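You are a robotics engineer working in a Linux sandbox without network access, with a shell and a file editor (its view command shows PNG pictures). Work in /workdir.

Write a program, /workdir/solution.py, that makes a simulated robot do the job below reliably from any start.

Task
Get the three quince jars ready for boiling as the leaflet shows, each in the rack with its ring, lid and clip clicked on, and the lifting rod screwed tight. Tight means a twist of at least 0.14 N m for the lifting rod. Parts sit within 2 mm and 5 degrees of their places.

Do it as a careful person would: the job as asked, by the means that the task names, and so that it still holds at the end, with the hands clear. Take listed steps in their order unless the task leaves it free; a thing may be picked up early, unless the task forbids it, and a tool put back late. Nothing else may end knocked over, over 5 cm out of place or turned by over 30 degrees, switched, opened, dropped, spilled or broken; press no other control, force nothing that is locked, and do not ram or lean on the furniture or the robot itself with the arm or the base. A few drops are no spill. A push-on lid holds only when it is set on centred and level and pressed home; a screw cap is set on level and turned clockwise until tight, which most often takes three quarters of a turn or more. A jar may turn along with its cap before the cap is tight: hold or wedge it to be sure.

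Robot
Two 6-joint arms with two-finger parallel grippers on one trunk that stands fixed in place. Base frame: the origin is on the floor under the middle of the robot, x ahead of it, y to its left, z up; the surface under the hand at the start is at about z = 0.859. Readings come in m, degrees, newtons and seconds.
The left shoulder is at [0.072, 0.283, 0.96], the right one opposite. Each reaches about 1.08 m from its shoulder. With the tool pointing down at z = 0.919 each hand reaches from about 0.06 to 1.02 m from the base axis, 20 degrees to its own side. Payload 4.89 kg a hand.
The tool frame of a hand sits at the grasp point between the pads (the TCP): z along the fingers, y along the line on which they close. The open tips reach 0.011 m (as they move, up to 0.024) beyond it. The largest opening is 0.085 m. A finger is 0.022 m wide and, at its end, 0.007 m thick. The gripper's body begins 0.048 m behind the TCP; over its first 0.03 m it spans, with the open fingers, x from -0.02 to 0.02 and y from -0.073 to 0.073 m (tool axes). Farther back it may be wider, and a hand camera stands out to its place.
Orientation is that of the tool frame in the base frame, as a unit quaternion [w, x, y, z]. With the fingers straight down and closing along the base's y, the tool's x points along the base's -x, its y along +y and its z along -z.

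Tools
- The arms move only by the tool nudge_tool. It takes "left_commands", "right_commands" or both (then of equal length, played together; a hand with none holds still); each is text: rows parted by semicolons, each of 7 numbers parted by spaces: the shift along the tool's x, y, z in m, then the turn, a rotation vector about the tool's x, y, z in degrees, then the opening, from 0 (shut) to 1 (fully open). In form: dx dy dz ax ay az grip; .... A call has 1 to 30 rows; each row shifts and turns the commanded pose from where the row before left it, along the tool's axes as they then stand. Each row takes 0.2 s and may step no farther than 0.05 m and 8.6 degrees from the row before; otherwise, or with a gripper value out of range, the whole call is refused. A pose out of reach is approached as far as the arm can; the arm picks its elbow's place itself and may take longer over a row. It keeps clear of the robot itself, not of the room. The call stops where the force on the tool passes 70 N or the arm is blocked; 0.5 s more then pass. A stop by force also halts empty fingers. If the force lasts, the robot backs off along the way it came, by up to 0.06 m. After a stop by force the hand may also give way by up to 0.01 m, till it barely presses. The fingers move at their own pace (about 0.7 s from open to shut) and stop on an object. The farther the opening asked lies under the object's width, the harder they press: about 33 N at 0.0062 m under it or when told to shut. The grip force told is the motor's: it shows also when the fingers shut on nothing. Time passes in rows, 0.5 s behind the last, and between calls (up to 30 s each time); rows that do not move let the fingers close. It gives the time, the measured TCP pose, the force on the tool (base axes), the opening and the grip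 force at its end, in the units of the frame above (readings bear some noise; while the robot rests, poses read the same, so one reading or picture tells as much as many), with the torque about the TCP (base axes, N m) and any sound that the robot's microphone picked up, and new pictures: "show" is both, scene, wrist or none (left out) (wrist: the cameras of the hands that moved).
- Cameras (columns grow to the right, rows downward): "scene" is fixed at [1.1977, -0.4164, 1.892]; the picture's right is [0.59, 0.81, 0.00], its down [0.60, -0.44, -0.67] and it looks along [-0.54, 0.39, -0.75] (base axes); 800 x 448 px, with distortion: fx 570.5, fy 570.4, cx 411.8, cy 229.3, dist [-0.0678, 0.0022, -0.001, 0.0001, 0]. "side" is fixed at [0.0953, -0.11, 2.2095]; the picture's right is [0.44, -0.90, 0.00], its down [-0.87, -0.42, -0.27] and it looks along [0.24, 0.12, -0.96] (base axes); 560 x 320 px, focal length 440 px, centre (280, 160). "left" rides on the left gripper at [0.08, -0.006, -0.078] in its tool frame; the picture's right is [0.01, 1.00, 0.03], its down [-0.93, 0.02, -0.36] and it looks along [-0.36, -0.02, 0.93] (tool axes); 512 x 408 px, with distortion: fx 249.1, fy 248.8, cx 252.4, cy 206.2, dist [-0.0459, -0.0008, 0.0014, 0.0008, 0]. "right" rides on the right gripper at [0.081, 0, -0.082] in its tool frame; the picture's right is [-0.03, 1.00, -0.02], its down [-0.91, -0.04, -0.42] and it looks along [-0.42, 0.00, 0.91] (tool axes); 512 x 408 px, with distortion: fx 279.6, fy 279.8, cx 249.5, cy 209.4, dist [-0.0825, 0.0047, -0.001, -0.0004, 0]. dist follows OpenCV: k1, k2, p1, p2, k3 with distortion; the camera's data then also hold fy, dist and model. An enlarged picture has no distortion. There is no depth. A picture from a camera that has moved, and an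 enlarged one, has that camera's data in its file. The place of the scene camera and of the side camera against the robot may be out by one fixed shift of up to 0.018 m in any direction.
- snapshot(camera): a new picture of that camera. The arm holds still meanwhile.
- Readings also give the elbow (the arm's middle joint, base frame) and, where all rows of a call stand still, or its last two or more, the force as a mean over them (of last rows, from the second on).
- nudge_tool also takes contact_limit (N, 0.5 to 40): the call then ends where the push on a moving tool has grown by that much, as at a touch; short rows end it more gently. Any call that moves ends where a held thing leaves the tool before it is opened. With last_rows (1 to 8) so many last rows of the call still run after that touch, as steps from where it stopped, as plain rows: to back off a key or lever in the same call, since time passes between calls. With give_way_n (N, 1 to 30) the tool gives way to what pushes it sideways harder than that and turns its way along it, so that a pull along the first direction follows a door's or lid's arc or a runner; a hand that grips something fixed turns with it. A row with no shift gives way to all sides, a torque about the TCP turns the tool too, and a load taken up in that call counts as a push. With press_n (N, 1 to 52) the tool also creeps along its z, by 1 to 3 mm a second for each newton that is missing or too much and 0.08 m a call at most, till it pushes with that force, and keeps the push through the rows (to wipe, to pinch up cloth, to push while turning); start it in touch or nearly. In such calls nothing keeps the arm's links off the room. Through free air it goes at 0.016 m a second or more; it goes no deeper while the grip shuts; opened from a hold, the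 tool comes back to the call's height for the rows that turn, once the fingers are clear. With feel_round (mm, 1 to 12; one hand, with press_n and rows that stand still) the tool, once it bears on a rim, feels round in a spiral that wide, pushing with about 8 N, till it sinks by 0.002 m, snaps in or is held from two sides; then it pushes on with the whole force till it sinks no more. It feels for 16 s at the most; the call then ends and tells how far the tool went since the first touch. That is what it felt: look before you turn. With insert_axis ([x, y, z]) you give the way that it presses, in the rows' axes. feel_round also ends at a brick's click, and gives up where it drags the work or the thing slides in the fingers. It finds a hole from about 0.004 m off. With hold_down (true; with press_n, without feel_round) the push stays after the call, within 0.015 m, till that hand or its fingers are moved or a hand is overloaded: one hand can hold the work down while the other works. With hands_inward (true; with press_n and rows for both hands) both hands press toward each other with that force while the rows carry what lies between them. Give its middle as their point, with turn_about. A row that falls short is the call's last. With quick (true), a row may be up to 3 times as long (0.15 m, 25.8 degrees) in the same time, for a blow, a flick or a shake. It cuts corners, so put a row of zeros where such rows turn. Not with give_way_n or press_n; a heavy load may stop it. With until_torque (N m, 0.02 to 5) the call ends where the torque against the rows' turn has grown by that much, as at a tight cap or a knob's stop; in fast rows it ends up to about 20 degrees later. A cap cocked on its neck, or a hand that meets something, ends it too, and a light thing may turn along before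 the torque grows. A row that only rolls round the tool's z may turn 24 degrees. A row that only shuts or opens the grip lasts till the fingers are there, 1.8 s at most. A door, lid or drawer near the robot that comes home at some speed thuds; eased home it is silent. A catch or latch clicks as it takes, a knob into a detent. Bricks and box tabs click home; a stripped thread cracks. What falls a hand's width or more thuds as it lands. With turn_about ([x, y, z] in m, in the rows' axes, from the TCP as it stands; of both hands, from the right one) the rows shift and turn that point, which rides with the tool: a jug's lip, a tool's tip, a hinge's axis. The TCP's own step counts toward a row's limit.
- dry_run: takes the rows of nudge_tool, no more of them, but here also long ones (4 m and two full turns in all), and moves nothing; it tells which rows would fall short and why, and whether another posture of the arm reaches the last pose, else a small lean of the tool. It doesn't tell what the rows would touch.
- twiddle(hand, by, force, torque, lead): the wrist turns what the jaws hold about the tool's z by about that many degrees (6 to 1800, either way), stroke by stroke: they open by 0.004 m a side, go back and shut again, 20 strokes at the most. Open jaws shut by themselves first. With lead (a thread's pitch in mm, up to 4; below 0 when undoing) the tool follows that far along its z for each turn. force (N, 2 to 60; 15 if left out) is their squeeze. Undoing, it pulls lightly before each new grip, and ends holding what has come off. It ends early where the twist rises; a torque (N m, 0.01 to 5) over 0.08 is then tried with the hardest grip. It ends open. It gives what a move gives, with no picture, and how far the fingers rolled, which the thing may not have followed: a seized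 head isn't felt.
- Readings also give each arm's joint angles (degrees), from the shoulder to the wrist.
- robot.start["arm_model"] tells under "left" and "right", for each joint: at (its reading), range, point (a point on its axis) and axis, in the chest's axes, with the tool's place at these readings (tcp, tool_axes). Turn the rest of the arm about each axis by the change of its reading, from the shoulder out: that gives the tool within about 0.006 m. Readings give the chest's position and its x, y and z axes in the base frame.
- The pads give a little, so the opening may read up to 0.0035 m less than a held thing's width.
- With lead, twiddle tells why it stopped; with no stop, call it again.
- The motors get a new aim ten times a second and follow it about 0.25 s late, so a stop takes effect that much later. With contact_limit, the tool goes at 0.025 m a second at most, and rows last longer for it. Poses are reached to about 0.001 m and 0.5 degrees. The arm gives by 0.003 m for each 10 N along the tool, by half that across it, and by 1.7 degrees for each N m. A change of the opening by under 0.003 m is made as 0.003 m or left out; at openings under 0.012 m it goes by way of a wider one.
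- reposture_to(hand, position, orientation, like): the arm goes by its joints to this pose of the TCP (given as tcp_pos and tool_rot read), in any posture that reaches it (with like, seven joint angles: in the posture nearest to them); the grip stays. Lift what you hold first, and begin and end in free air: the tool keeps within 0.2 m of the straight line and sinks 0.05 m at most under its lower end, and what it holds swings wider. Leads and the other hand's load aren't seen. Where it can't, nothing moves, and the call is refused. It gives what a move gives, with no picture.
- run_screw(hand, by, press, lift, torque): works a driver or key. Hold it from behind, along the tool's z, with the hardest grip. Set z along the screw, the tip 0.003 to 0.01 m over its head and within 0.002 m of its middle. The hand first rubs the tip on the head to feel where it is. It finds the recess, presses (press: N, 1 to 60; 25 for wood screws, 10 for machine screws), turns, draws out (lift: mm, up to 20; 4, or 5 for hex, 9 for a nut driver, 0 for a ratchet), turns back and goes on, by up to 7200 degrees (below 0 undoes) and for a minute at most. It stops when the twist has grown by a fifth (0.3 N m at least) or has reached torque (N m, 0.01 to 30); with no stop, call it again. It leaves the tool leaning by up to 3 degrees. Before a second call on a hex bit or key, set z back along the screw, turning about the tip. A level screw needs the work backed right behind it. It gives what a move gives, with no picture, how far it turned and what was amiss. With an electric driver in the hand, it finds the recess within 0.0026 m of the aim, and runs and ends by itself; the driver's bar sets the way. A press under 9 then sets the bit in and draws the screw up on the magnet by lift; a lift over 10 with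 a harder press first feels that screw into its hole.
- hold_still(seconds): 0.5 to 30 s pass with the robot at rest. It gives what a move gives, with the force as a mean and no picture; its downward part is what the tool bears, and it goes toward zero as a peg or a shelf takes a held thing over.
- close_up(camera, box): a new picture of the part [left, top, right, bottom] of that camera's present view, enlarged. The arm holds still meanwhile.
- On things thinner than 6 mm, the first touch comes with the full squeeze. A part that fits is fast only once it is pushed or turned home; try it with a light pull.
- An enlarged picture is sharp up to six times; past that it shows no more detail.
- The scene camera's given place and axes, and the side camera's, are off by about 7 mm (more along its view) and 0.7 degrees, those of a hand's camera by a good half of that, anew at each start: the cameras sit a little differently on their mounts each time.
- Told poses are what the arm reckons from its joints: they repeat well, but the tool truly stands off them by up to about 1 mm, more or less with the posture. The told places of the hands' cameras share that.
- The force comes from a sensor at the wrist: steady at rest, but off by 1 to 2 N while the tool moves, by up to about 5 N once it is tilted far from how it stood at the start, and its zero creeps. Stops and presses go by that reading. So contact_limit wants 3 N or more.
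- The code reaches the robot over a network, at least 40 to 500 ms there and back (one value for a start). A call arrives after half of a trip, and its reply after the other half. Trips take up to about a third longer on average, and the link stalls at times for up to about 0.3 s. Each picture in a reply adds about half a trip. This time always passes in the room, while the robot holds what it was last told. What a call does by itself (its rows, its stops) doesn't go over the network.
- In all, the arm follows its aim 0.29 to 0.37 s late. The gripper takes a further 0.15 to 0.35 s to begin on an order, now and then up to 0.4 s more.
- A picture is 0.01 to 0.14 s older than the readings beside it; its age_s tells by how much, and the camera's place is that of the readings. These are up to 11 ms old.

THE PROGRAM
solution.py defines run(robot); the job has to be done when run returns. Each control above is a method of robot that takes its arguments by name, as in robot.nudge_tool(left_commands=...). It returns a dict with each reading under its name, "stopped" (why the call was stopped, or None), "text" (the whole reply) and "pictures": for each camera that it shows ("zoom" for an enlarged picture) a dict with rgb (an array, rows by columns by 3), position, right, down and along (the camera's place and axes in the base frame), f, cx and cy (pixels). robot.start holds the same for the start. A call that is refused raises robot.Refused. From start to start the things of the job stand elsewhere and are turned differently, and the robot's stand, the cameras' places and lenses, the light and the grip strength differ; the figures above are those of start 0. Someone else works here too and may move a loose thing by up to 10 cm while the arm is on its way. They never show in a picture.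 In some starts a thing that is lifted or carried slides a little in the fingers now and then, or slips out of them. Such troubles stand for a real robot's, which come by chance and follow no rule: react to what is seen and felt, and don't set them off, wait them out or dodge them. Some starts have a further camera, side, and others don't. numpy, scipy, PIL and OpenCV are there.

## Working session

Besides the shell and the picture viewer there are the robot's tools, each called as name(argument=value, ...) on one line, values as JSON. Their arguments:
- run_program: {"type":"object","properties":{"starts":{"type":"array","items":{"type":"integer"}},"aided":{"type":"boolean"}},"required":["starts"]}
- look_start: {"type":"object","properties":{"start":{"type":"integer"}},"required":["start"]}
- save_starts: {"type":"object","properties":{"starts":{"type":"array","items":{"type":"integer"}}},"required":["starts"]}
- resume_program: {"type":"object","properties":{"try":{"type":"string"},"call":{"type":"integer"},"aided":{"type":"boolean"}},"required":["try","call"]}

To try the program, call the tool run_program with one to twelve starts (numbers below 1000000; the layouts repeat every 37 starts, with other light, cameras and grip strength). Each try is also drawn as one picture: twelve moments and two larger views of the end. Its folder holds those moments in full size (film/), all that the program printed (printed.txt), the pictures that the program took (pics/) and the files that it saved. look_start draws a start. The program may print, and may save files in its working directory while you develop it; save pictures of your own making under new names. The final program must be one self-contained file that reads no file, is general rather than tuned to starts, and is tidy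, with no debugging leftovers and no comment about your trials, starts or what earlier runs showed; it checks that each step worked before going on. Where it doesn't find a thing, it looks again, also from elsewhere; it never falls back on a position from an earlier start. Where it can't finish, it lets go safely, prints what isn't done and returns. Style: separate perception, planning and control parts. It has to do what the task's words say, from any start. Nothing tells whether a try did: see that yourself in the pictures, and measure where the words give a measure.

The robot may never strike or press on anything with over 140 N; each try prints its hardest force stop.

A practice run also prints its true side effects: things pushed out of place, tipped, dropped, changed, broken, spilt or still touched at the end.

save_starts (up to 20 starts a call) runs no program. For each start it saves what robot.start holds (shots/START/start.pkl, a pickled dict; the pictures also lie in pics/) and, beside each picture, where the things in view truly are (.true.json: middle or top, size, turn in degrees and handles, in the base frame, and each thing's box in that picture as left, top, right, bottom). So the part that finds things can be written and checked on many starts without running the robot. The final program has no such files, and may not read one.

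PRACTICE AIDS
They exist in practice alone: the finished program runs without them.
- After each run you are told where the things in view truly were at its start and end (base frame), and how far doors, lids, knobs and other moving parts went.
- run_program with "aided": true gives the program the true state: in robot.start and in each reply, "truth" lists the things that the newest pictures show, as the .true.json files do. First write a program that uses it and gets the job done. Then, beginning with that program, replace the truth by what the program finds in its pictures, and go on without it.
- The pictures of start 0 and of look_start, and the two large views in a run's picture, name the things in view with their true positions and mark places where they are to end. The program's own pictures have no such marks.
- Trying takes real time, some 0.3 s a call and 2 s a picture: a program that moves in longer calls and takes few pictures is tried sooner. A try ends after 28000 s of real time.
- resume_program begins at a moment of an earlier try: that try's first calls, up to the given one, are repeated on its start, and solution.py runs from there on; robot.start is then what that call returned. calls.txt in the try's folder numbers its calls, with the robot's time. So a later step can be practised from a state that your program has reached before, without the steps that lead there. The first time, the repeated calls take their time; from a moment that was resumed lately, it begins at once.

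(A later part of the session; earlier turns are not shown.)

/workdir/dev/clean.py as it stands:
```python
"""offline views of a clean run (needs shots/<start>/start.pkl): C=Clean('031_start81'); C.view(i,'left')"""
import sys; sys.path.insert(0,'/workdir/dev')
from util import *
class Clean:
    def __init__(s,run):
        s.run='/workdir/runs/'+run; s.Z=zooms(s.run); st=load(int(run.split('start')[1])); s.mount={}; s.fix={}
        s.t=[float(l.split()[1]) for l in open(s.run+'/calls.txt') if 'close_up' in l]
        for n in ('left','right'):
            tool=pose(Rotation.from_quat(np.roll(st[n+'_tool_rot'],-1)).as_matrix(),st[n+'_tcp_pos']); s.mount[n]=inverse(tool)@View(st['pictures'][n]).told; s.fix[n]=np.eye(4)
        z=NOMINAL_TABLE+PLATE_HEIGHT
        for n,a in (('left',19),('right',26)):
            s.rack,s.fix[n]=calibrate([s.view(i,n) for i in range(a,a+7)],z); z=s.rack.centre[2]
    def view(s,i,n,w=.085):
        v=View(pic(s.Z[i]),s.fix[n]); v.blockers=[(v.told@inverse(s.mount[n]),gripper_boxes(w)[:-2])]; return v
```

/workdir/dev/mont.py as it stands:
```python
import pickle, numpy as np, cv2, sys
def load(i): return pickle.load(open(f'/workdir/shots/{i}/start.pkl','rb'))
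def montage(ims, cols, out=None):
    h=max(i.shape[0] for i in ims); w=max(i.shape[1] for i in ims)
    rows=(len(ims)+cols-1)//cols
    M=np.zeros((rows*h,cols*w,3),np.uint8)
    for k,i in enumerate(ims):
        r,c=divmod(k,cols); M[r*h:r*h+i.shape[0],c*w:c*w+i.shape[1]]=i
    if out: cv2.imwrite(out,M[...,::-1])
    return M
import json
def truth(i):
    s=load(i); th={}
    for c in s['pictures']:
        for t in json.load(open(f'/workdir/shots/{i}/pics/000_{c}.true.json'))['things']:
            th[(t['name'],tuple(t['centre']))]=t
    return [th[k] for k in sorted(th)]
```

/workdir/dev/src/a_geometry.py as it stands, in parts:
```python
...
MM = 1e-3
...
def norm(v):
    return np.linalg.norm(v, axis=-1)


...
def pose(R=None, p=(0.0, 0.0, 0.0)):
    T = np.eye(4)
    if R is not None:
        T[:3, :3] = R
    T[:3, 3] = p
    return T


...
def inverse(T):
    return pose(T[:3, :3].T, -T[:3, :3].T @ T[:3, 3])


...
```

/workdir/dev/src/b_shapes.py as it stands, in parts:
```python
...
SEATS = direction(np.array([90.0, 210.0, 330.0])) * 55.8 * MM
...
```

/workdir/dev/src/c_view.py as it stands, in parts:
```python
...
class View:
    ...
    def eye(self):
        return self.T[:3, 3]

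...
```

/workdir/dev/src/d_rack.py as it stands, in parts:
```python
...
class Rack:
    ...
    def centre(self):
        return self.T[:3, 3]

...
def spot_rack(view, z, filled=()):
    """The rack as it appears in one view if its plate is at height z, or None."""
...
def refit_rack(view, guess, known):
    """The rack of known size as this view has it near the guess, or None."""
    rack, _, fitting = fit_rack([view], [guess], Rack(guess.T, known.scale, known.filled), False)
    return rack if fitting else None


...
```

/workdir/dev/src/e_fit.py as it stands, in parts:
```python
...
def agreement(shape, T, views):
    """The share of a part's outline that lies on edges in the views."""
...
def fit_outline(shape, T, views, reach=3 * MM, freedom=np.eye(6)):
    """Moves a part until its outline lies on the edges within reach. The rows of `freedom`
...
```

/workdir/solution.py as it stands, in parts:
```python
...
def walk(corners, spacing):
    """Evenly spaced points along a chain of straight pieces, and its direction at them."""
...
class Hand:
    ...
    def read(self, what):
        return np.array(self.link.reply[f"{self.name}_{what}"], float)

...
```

```bash
cd /workdir
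cat dev/t_end.py; ls runs/060_start145; grep -n "SEATS\b.*=" dev/src/*.py | head -3; grep -n "def ring" -A28 dev/src/b_shapes.py
```

```text
import numpy as np
# start: rack(x,y,z,yaw), jars, rings(+yaw), lids, clips(+yaw), rod   [mm]
D={
108:((549,66,869,-94),[(605,62,898),(526,115,898),(519,20,898)],[(526,20,927,-5),(611,62,927,-5),(532,115,927,-5)],[(519,21,935),(526,115,935),(605,61,935)],[(605,62,935,85),(519,20,935,86),(526,115,935,86)],(549,66,945)),
109:((635,44,883,157),[(614,-7,913),(691,50,913),(602,88,913)],[(688,44,942,-115),(599,82,942,-115),(611,-13,942,-114)],[(614,-7,950),(692,50,950),(602,88,950)],[(602,88,950,-23),(691,50,950,-23),(614,-7,950,-23)],(635,44,961)),
110:((480,114,865,-81),[(534,123,894),(445,157,894),(460,61,894)],[(466,62,923,10),(540,123,923,10),(451,158,923,9)],[(535,122,931),(445,157,931),(460,61,931)],[(460,61,931,99),(445,157,931,99),(534,123,931,99)],(480,114,942)),
111:((544,114,873,170),[(502,148,902),(534,60,902),(595,133,902)],[(533,54,930,-99),(501,143,930,-102),(595,127,930,-102)],[(502,148,938),(596,133,938),(534,61,938)],[(502,148,938,-10),(534,60,938,-9),(595,133,938,-10)],(544,114,949)),
112:((562,-21,882,114),[(568,31,910),(605,-52,910),(514,-42,910)],[(600,-54,937,-154),(563,28,937,-156),(509,-45,937,-155)],[(515,-42,945),(568,31,945),(606,-52,945)],[(514,-42,945,114),(568,31,945,114),(605,-52,945,-66)],(562,-21,955)),
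113:((617,106,872,-73),[(579,141,900),(606,55,900),(668,122,900)],[(612,56,928,19),(674,124,928,18),(584,143,928,18)],[(669,122,936),(606,55,936),(579,142,936)],[(579,141,935,108),(606,55,935,107),(668,122,935,107)],(617,106,946)),
114:((630,146,884,-24),[(576,141,913),(662,102,913),(654,196,913)],[(665,107,942,63),(656,201,942,64),(578,146,942,65)],[(653,197,951),(662,103,951),(575,141,951)],[(654,196,950,-25),(662,102,950,-26),(576,141,950,-25)],(630,146,961)),
115:((620,-51,874,-109),[(581,-86,902),(670,-68,902),(609,0,902)],[(586,-88,929,-19),(675,-70,929,-18),(614,-2,929,-18)],[(609,0,937),(581,-86,937),(670,-68,937)],[(609,0,937,72),(581,-86,937,72),(670,-68,937,72)],(620,-51,948)),
116:((606,54,875,4),[(653,31,902),(564,25,902),(602,105,902)],[(563,30,929,95),(653,37,929,95),(602,111,929,94)],[(564,24,937),(652,31,937),(601,105,937)],[(564,25,937,4),(653,31,937,4),(602,105,937,5)],(606,54,947)),
117:((579,83,869,-82),[(559,33,897),(632,91,897),(547,125,897)],[(565,34,924,11),(552,127,924,10),(639,91,924,9)],[(633,91,932),(546,125,932),(559,32,932)],[(547,125,932,98),(559,33,932,-81),(632,91,932,98)],(579,83,943)),
118:((590,76,879,129),[(582,132,908),(643,57,908),(547,40,908)],[(578,127,937,-141),(638,52,937,-142),(542,36,937,-141)],[(643,57,946),(547,40,946),(582,131,946)],[(643,57,945,129),(547,40,945,-51),(582,132,945,-50)],(590,76,956)),
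119:((568,108,866,-82),[(548,57,894),(535,151,894),(622,115,894)],[(541,152,923,9),(628,116,923,8),(554,58,923,8)],[(548,57,931),(534,150,931),(622,116,931)],[(622,115,930,98),(548,57,930,98),(535,151,930,98)],(568,108,941)),
}
d=lambda a:np.stack([np.cos(np.radians(a)),np.sin(np.radians(a))],-1)
w=lambda a,p:abs((a+p/2)%p-p/2)
print('start scale | worst offset from seat, mm: jar ring lid clip rod | worst turn: ring clip | height/scale: jar ring lid clip')
for n,(r,J,R,L,C,rod) in D.items():
    r,J,R,L,C,rod=map(np.array,(r,J,R,L,C,rod)); s=(rod[2]-r[2])/77.3
    S=r[:2]+55.8*s*d(r[3]+np.array([90,210,330]))
    off=lambda P:np.linalg.norm(P[:,None,:2]-S,axis=2).min(0).max()
    print(n,'%.2f |'%s,*['%.1f'%x for x in(off(J),off(R[:,:2]-6*s*d(R[:,3])),off(L),off(C),np.linalg.norm(rod[:2]-r[:2]))],'|',w(R[:,3]-r[3]-90,360).max(),w(C[:,3]-r[3],180).max(),'|',*['%.1f'%((P[:,2].max()-r[2])/s) for P in(J,R,L,C)])
calls.txt
film
film.png
pics
printed.txt
solution.py
dev/src/b_shapes.py:13:SEATS = direction(np.array([90.0, 210.0, 330.0])) * 55.8 * MM
213:def ring(scale):
214-    rim = direction(np.linspace(12, 348, 37))[:, :2] * 27
215-    tab = [(36.5, -4.9), (38.5, -3), (38.5, 3), (36.5, 4.9)]
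216-    shape = Extruded(scale, [np.vstack([rim, tab]), circle(21.3, n=36)[::-1, :2]], (0, 3), rot(EZ, 90))
217-    holds = [grips(scale, EY * (29 + 11 / scale), direction(turn + twist), -EZ, 11, 0,
218-                   cost + abs(twist) / 4, placing=True, gaps=(2.2 + abs(twist) / 8,))[0]
219-             for turn, cost in ((180, 0), (0, 8)) for twist in (0, -4, 4, -8, 8)]
220-    for outward in direction(np.arange(135, 406, 15)):
221-        holds += grips(scale, outward * 23, outward, -EZ, 6.5, 0, 2, gaps=(5, 3))
222-    for turn, side, (x, y) in itertools.product(range(0, 360, 10), (1, -1), ((23.5, 12), (21, 20))):
223-        R = rot(EZ, turn)
224-        holds += grips(scale, R @ [x, side * y, 1.5], EZ, R @ -EX, 3, 4, 2, gaps=(5, 3))
225-    rests = spun([np.eye(3)] + spun([rot(EY, 22)], 60) + [rot(EY, 50), rot(EY, 75)], 15)
226-    return Part("ring", shape, rests, holds, 63.6 * MM * scale, 11 * MM,
227-                circle(0.024, 0.003, 24) * scale, [(2.5, -2.5, 0)], 360,
228-                tab=np.array([(x, y, 3) for x in (-2.5, 0, 2.5) for y in (30, 32.5, 35)]) * MM * scale)
229-
230-
231-def lid(scale):
232-    shape = Turned(scale, [(27, 0), (27, 12.4), (25.5, 14)], [(27, 0)], [(26.8, 12.5), (21.7, 8.2)])
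233-    holds = [grip for lean, depth, cost in ((0, 4, 0), (0, 1, 0.8), (14, 2, 1))
234-             for grip in round_grips(scale, 7, lean, 54, depth, cost, placing=True)]
235-    return Part("lid", shape, [np.eye(3)] + spun([rot(EY, 18)], 45), holds, 66.6 * MM * scale, 8 * MM,
236-                np.vstack([circle(r, 0.01, 12) for r in (0.01, 0.017)]), [(-4, 8, -4)])
237-
238-
239-def clip(scale):
240-    half = np.array([(31, -28.5), (26.5, -25.2), (29.2, -21.8), (29.2, -2.5), (27, 0), (15, 0),
241-                     (11, 11.2)])
```

save_starts(starts=[145,146,147,148,149,150,151,152,160,164,167,172])

```text
shots/145: start.pkl, pics/000_scene.true.json, pics/000_right.true.json, pics/000_left.true.json, pics/000_side.true.json
shots/146: start.pkl, pics/000_scene.true.json, pics/000_right.true.json, pics/000_left.true.json, pics/000_side.true.json
shots/147: start.pkl, pics/000_scene.true.json, pics/000_right.true.json, pics/000_left.true.json, pics/000_side.true.json
shots/148: start.pkl, pics/000_scene.true.json, pics/000_right.true.json, pics/000_left.true.json, pics/000_side.true.json
shots/149: start.pkl, pics/000_scene.true.json, pics/000_right.true.json, pics/000_left.true.json, pics/000_side.true.json
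shots/150: start.pkl, pics/000_scene.true.json, pics/000_right.true.json, pics/000_left.true.json, pics/000_side.true.json
shots/151: start.pkl, pics/000_scene.true.json, pics/000_right.true.json, pics/000_left.true.json, pics/000_side.true.json
shots/152: start.pkl, pics/000_scene.true.json, pics/000_right.true.json, pics/000_left.true.json, pics/000_side.true.json
shots/160: start.pkl, pics/000_scene.true.json, pics/000_right.true.json, pics/000_left.true.json, pics/000_side.true.json
shots/164: start.pkl, pics/000_scene.true.json, pics/000_right.true.json, pics/000_left.true.json, pics/000_side.true.json
shots/167: start.pkl, pics/000_scene.true.json, pics/000_right.true.json, pics/000_left.true.json, pics/000_side.true.json
shots/172: start.pkl, pics/000_scene.true.json, pics/000_right.true.json, pics/000_left.true.json, pics/000_side.true.json
```

```bash
cd /workdir && python3 - <<'E'
import json
d=json.load(open('shots/145/pics/000_scene.true.json'))
L=d if isinstance(d,list) else d.get('things',d)
for t in L[:6]: print(t)
E
cat > dev/t_end60.py <<'E'
import numpy as np, json, glob
D={
145:((549,66,869,-94),[(604,61,898),(525,116,898),(519,21,898)],[(609,61,927,-4),(531,115,927,-6),(524,20,927,-5)],[(524,115,935),(519,21,935),(603,61,935)],[(604,61,935,85),(519,21,935,86),(525,116,935,86)],(549,66,945)),
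146:((635,44,883,157),[(614,-7,913),(602,88,913),(690,50,913)],[(688,45,942,-114),(601,83,942,-113),(612,-12,942,-113)],[(614,-7,950),(690,51,950),(603,89,950)],[(602,88,950,-23),(690,50,950,-23),(614,-7,950,-23)],(635,44,961)),
147:((480,113,865,-81),[(535,123,894),(446,156,894),(461,61,894)],[(466,62,923,8),(541,124,923,8),(451,157,923,10)],[(461,61,931),(445,156,931),(535,123,931)],[(461,61,931,99),(446,156,931,99),(535,123,931,99)],(480,113,942)),
148:((544,114,873,170),[(595,133,902),(502,149,902),(534,60,902)],[(533,54,930,-100),(500,143,930,-101),(593,126,930,-100)],[(594,132,938),(534,60,938),(502,149,938)],[(502,149,938,-9),(534,60,938,-10),(595,133,938,-9)],(544,114,949)),
149:((561,-20,882,113),[(568,32,910),(513,-41,910),(604,-52,910)],[(509,-43,937,-158),(564,30,937,-158),(599,-54,937,-155)],[(514,-41,945),(568,32,945),(604,-52,945)],[(513,-41,945,114),(604,-52,945,-67),(568,32,945,113)],(561,-20,955)),
150:((617,106,872,-73),[(579,142,900),(606,55,900),(668,122,900)],[(611,56,928,17),(584,143,928,19),(672,124,928,18)],[(668,122,936),(606,55,936),(578,142,936)],[(668,122,935,107),(579,142,935,107),(606,55,935,107)],(617,106,946)),
151:((630,146,884,-24),[(663,100,913),(576,141,913),(654,196,913)],[(579,146,942,65),(656,202,942,66),(666,105,942,64)],[(654,196,951),(663,100,951),(577,141,951)],[(654,196,950,-24),(663,100,950,-24),(576,141,950,-24)],(630,146,961)),
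152:((620,-51,874,-109),[(610,1,902),(581,-86,902),(671,-68,902)],[(586,-88,929,-18),(676,-70,929,-18),(615,-2,929,-18)],[(609,0,937),(670,-68,937),(581,-86,937)],[(610,1,937,71),(671,-68,937,71),(581,-86,937,71)],(620,-51,948)),
160:((551,7,880,-102),[(515,-34,909),(605,-5,909),(533,59,909)],[(521,-35,937,-10),(611,-6,937,-10),(539,58,937,-11)],[(515,-34,945),(604,-4,945),(534,58,945)],[(515,-34,945,78),(605,-5,945,78),(533,59,945,78)],(551,7,956)),
164:((645,112,866,105),[(593,98,894),(659,163,894),(683,73,894)],[(587,96,922,-165),(678,71,922,-166),(654,161,922,-166)],[(592,97,930),(683,74,930),(659,163,930)],[(659,163,930,105),(593,98,930,105),(683,73,930,105)],(645,112,941)),
167:((490,-56,877,10),[(481,-3,906),(540,-75,906),(449,-90,906)],[(540,-69,933,98),(448,-85,933,98),(481,2,933,99)],[(481,-4,942),(541,-75,942),(449,-90,942)],[(481,-3,941,10),(540,-75,941,10),(449,-90,941,10)],(490,-56,952)),
172:((702,-51,878,169),[(663,-16,905),(752,-34,905),(692,-103,905)],[(662,-22,933,-100),(692,-108,933,-101),(751,-39,933,-102)],[(692,-103,941),(752,-33,941),(663,-16,941)],[(663,-16,940,-11),(692,-103,940,-11),(752,-34,940,-11)],(702,-51,951)),
}
d=lambda a:np.stack([np.cos(np.radians(a)),np.sin(np.radians(a))],-1)
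w=lambda a,p:abs((a+p/2)%p-p/2)
print('start scale | worst offset from seat, mm: jar ring lid clip rod | worst turn: ring clip | height/scale: jar ring lid clip rod')
for n,(r,J,R,L,C,rod) in D.items():
    T=[t for f in glob.glob(f'/workdir/shots/{n}/pics/*.true.json') for t in (lambda x:x if isinstance(x,list) else x['things'])(json.load(open(f)))]
    s=max(next(t for t in T if t['name']=='bottling rack')['size'])/.184
    r,J,R,L,C,rod=map(np.array,(r,J,R,L,C,rod))
    S=r[:2]+55.8*s*d(r[3]+np.array([90,210,330]))
    off=lambda P:np.linalg.norm(P[:,None,:2]-S,axis=2).min(0).max()
    print(n,'%.3f |'%s,*['%.1f'%x for x in(off(J),off(R[:,:2]-6*s*d(R[:,3])),off(L),off(C),np.linalg.norm(rod[:2]-r[:2]))],'|',w(R[:,3]-r[3]-90,360).max(),w(C[:,3]-r[3],180).max(),'|',*['%.1f'%((P[:,2].max()-r[2])/s) for P in(J,R,L,C,rod[None])])
E
python3 dev/t_end60.py
python3 - <<'E'
from PIL import Image
import glob
S=[145,146,147,148,149,150,151,152,160,164,167,172]
print(sorted(glob.glob('/workdir/runs/060_start145/film/*')))
E
```

```text
{'name': 'bottling rack', 'centre': [0.549, 0.066, 0.869], 'size': [0.181, 0.181, 0.03], 'yaw': -94.0, 'tilt': 0, 'foot_top_z': [0.854, 0.884], 'box': [329, 151, 425, 215]}
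{'name': 'bottling jar', 'centre': [0.594, 0.421, 0.902], 'size': [0.053, 0.053, 0.072], 'yaw': 95.0, 'tilt': 0, 'foot_top_z': [0.866, 0.938], 'box': [212, 259, 255, 313]}
{'name': 'rubber ring', 'centre': [0.56, -0.123, 0.876], 'size': [0.065, 0.053, 0.003], 'yaw': -14.0, 'tilt': 0, 'foot_top_z': [0.875, 0.878], 'box': [405, 115, 433, 132]}
{'name': 'glass lid', 'centre': [0.468, -0.111, 0.873], 'size': [0.053, 0.053, 0.014], 'yaw': -18.0, 'tilt': 0, 'foot_top_z': [0.866, 0.88], 'box': [442, 129, 469, 149]}
{'name': 'bottling jar', 'centre': [0.698, 0.335, 0.895], 'size': [0.053, 0.053, 0.072], 'yaw': -178.0, 'tilt': 16, 'foot_top_z': [0.853, 0.938], 'box': [196, 204, 240, 255]}
{'name': 'rubber ring', 'centre': [0.543, -0.219, 0.876], 'size': [0.065, 0.053, 0.003], 'yaw': 161.0, 'tilt': 0, 'foot_top_z': [0.875, 0.878], 'box': [429, 94, 455, 110]}
start scale | worst offset from seat, mm: jar ring lid clip rod | worst turn: ring clip | height/scale: jar ring lid clip rod
145 0.984 | 1.2 1.0 1.4 1.2 0.0 | 2.0 1.0 | 29.5 59.0 67.1 67.1 77.3
146 0.995 | 0.8 1.7 1.6 0.8 0.0 | 1.0 0.0 | 30.2 59.3 67.4 67.4 78.4
147 0.995 | 1.3 1.5 1.3 1.3 0.0 | 1.0 0.0 | 29.2 58.3 66.4 66.4 77.4
148 0.973 | 0.8 1.3 1.2 0.8 0.0 | 1.0 1.0 | 29.8 58.6 66.8 66.8 78.1
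149 0.940 | 1.2 1.8 1.4 1.2 0.0 | 2.0 1.0 | 29.8 58.5 67.0 67.0 77.6
150 0.946 | 1.0 1.2 1.0 1.0 0.0 | 2.0 0.0 | 29.6 59.2 67.7 66.6 78.3
151 0.989 | 1.6 1.9 2.0 1.6 0.0 | 2.0 0.0 | 29.3 58.6 67.7 66.7 77.8
152 0.940 | 1.4 1.0 1.1 1.4 0.0 | 1.0 0.0 | 29.8 58.5 67.0 67.0 78.7
160 0.978 | 1.1 1.0 0.9 1.1 0.0 | 2.0 0.0 | 29.6 58.3 66.4 66.4 77.7
164 0.962 | 1.0 1.8 1.6 1.0 0.0 | 1.0 0.0 | 29.1 58.2 66.5 66.5 78.0
167 0.962 | 0.8 1.3 0.9 0.8 0.0 | 2.0 0.0 | 30.1 58.2 67.6 66.5 78.0
172 0.935 | 0.9 1.1 1.2 0.9 0.0 | 1.0 0.0 | 28.9 58.8 67.4 66.3 78.1
['/workdir/runs/060_start145/film/00_0s.png', '/workdir/runs/060_start145/film/01_47s.png', '/workdir/runs/060_start145/film/02_101s.png', '/workdir/runs/060_start145/film/03_166s.png', '/workdir/runs/060_start145/film/04_281s.png', '/workdir/runs/060_start145/film/05_449s.png', '/workdir/runs/060_start145/film/06_622s.png', '/workdir/runs/060_start145/film/07_815s.png', '/workdir/runs/060_start145/film/08_1013s.png', '/workdir/runs/060_start145/film/09_1254s.png', '/workdir/runs/060_start145/film/10_1554s.png', '/workdir/runs/060_start145/film/11_1893s.png']
```

```bash
cd /workdir && python3 - <<'E'
import sys; sys.path.insert(0,'dev')
from util import *
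from PIL import Image, ImageDraw
S=[145,146,147,148,149,150,151,152,160,164,167,172]
W,H=400,224; M=Image.new('RGB',(W*3,H*4))
for i,n in enumerate(S):
    f=sorted(glob.glob(f'runs/060_start{n}/film/*'))[-1]; im=Image.open(f).convert('RGB').resize((W,H),Image.LANCZOS)
    ImageDraw.Draw(im).text((4,4),str(n),fill=(255,255,0)); M.paste(im,(i%3*W,i//3*H))
M.save('view/end060.png')
E
cat > dev/t_151.py <<'E'
import sys; sys.path.insert(0,'/workdir/dev')
from clean import *
for n in map(int,sys.argv[1:]):
    C=Clean(f'060_start{n}'); s=C.rack.scale
    L=[l for l in open(C.run+'/calls.txt') if 'close_up' in l]
    N=len(L); V=[]; C.rack.filled=(0,1,2)
    for i in range(N-8,N,2):
        v=C.view(i,'left' if 'left' in L[i] else 'right')
        own=spot_rack(v,C.rack.centre[2],(0,1,2)); f=refit_rack(v,own or C.rack,C.rack)
        if f: v.T=C.rack.T@inverse(f.T)@v.T; V.append(v)
    print(n,len(V),'views')
    for kind in (jar,ring,lid):
        p=kind(s); out=[]
        for k in range(3):
            T0=C.rack.T@pose(p=[*(SEATS[k]*s)[:2],p.seat]); T=fit_outline(p.shape,T0,V,3*MM,np.eye(6)[:2])
            out.append('%s (%.2f)'%(np.round((T-T0)[:2,3]/MM,1),agreement(p.shape,T,V)))
        print('  ',p.name,*out)
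E
python3 dev/t_151.py 151 149 164 146
```

```text
151 4 views
   jar [ 0.3 -0.3] (0.52) [0.8 0.2] (0.53) [ 0.6 -1. ] (0.55)
   ring [ 0.  -0.5] (0.42) [1.1 0. ] (0.54) [ 0.3 -1.5] (0.42)
   lid [ 0.3 -0. ] (0.59) [0.9 0.4] (0.58) [ 0.8 -0.8] (0.54)
149 4 views
   jar [ 0.4 -0.5] (0.48) [ 0.3 -0. ] (0.47) [ 0.4 -0.6] (0.51)
   ring [ 1.1 -0.5] (0.48) [ 0.4 -0.2] (0.42) [ 1.1 -0.6] (0.43)
   lid [ 1.1 -0.7] (0.55) [ 0.6 -0.3] (0.52) [-0.2 -0.3] (0.52)
164 4 views
   jar [-0.5  0.9] (0.50) [1.6 0.2] (0.47) [0.3 0.9] (0.45)
   ring [-0.6  0.4] (0.53) [0.6 0. ] (0.40) [1.  0.8] (0.43)
   lid [-0.8 -0.3] (0.55) [0.5 0.6] (0.46) [ 0.2 -0.1] (0.48)
146 4 views
   jar [0.4 0.2] (0.42) [-0.2  0.6] (0.47) [ 0.3 -0.3] (0.55)
   ring [1.5 0.8] (0.49) [-0.5  0.5] (0.42) [ 0.8 -0.6] (0.41)
   lid [0.4 0.4] (0.56) [-0.1  0.5] (0.50) [0.8 0.4] (0.60)
```

View /workdir/view/end060.png

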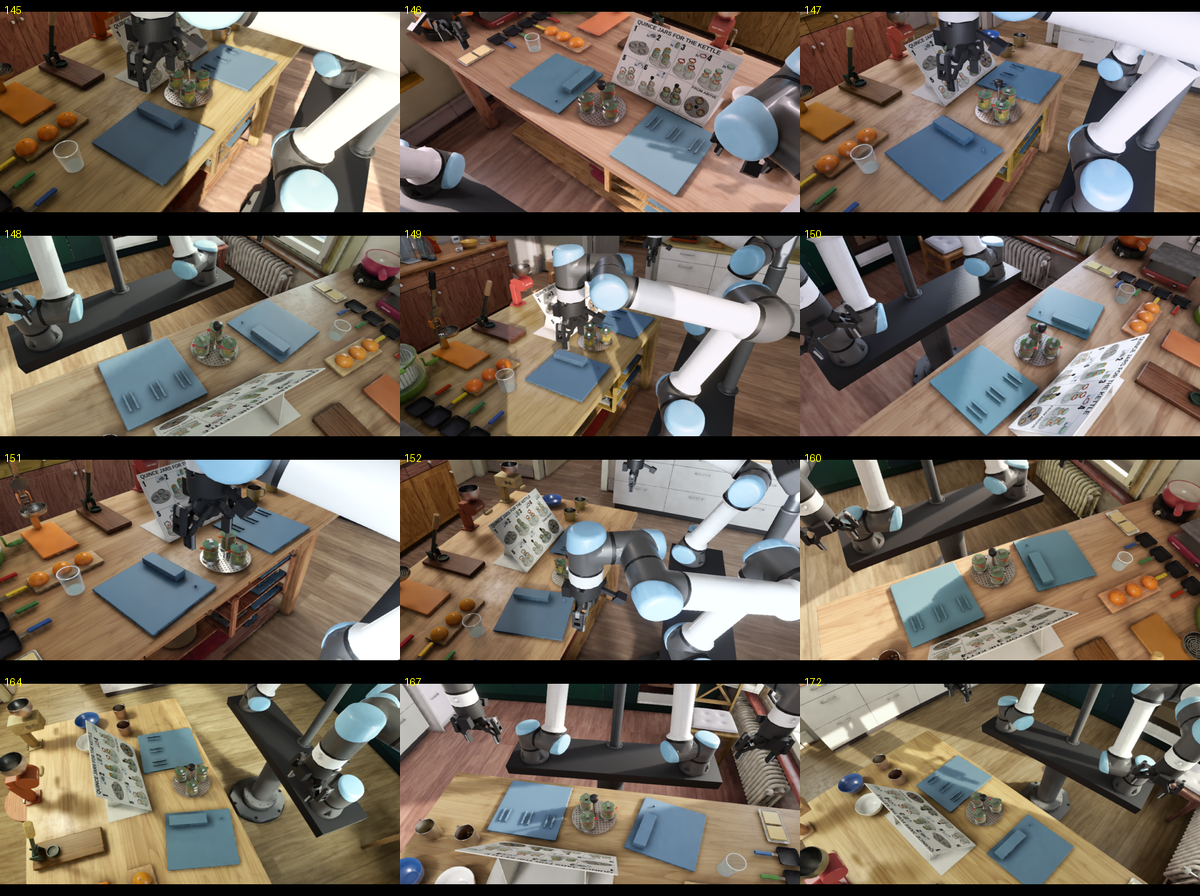

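```bash
cd /workdir
cmp solution.py runs/060_start145/solution.py && echo "identical to tested file"
grep -nE "^(import|from) " solution.py
grep -nE "truth|dbg|pickle|open\(|LOG|imwrite|\.save\(|TODO|sleep" solution.py
echo "--- prints"; grep -n "print(" solution.py
echo "--- comments"; grep -nE "#" solution.py | grep -v "# ====" 
echo "--- words about trials"; grep -niE "\b(trial|layout|earlier run|practice|debug|start [0-9])" solution.py
python3 - <<'E'
import ast,re
src=open('solution.py').read(); t=ast.parse(src)
names=[n.name for n in ast.walk(t) if isinstance(n,(ast.FunctionDef,ast.ClassDef))]
names+=[x.id for n in t.body if isinstance(n,ast.Assign) for g in n.targets for x in ast.walk(g) if isinstance(x,ast.Name)]
names+=[a.asname or a.name for n in t.body if isinstance(n,(ast.Import,ast.ImportFrom)) for a in n.names]
print('unused:',[n for n in set(names) if not n.startswith('__') and len(re.findall(r'\b'+re.escape(n)+r'\b',src))<2])
E
sed -n 1,25p solution.py; tail -n 3 runs/060_start*/printed.txt | grep -iE "force|hard" | sort | uniq -c
```

```text
identical to tested file
8:import itertools
9:import re
10:from contextlib import suppress
11:from dataclasses import dataclass
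12:from functools import cached_property
14:import cv2
15:import numpy as np
16:from scipy import ndimage
17:from scipy.optimize import least_squares
18:from scipy.spatial import cKDTree
19:from scipy.spatial.transform import Rotation
--- prints
1800:                print(f"Trying again: {setback}.")
1820:                print(f"While clearing away: {setback}.")
2078:        print(f"Giving up: {setback}.")
2082:        print("Not fitted:", ", ".join(kind.__name__ for kind in job.to_do))
2084:        print("All three jars are closed in the rack, and the lifting rod is tight.")
--- comments
22:# Geometry: poses are 4 x 4 matrices, lengths are in metres and angles in degrees
119:# Shapes: the gripper, and the parts at full scale (a set's scale is measured on its rack)
403:# Perception: pictures, and the points in space that several of them agree on
535:# Perception: the rack, whose grid of holes also calibrates the hand cameras
689:# Perception: finding the parts and fitting their outlines to the edges in the pictures
972:# Planning: what an arm reaches, and its ways round what stands on the table
1234:# Control: the two hands
1452:# Control: taking the cameras where they are needed
1740:# Control: the job
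--- words about trials
1194:        layouts = itertools.product((0, -20, 20, -40, 40), (0, -0.06, 0.06, -0.12, -0.18),
1197:                   for swing, *offset in layouts for cost, grip, X in takeovers]
unused: []
"""Gets three quince jars ready for boiling, in the leaflet's order: the jars into the rack,
then their rings, lids and clips, and last the lifting rod, screwed tight.

The file has five parts: geometry, the shapes of the hand and the parts, perception (from the
hand cameras), planning (grips and ways) and control (the hands, the lookout and the job).
"""

import itertools
import re
from contextlib import suppress
from dataclasses import dataclass
from functools import cached_property

import cv2
import numpy as np
from scipy import ndimage
from scipy.optimize import least_squares
from scipy.spatial import cKDTree
from scipy.spatial.transform import Rotation

# ======================================================================================
# Geometry: poses are 4 x 4 matrices, lengths are in metres and angles in degrees
# ======================================================================================

MM = 1e-3
```

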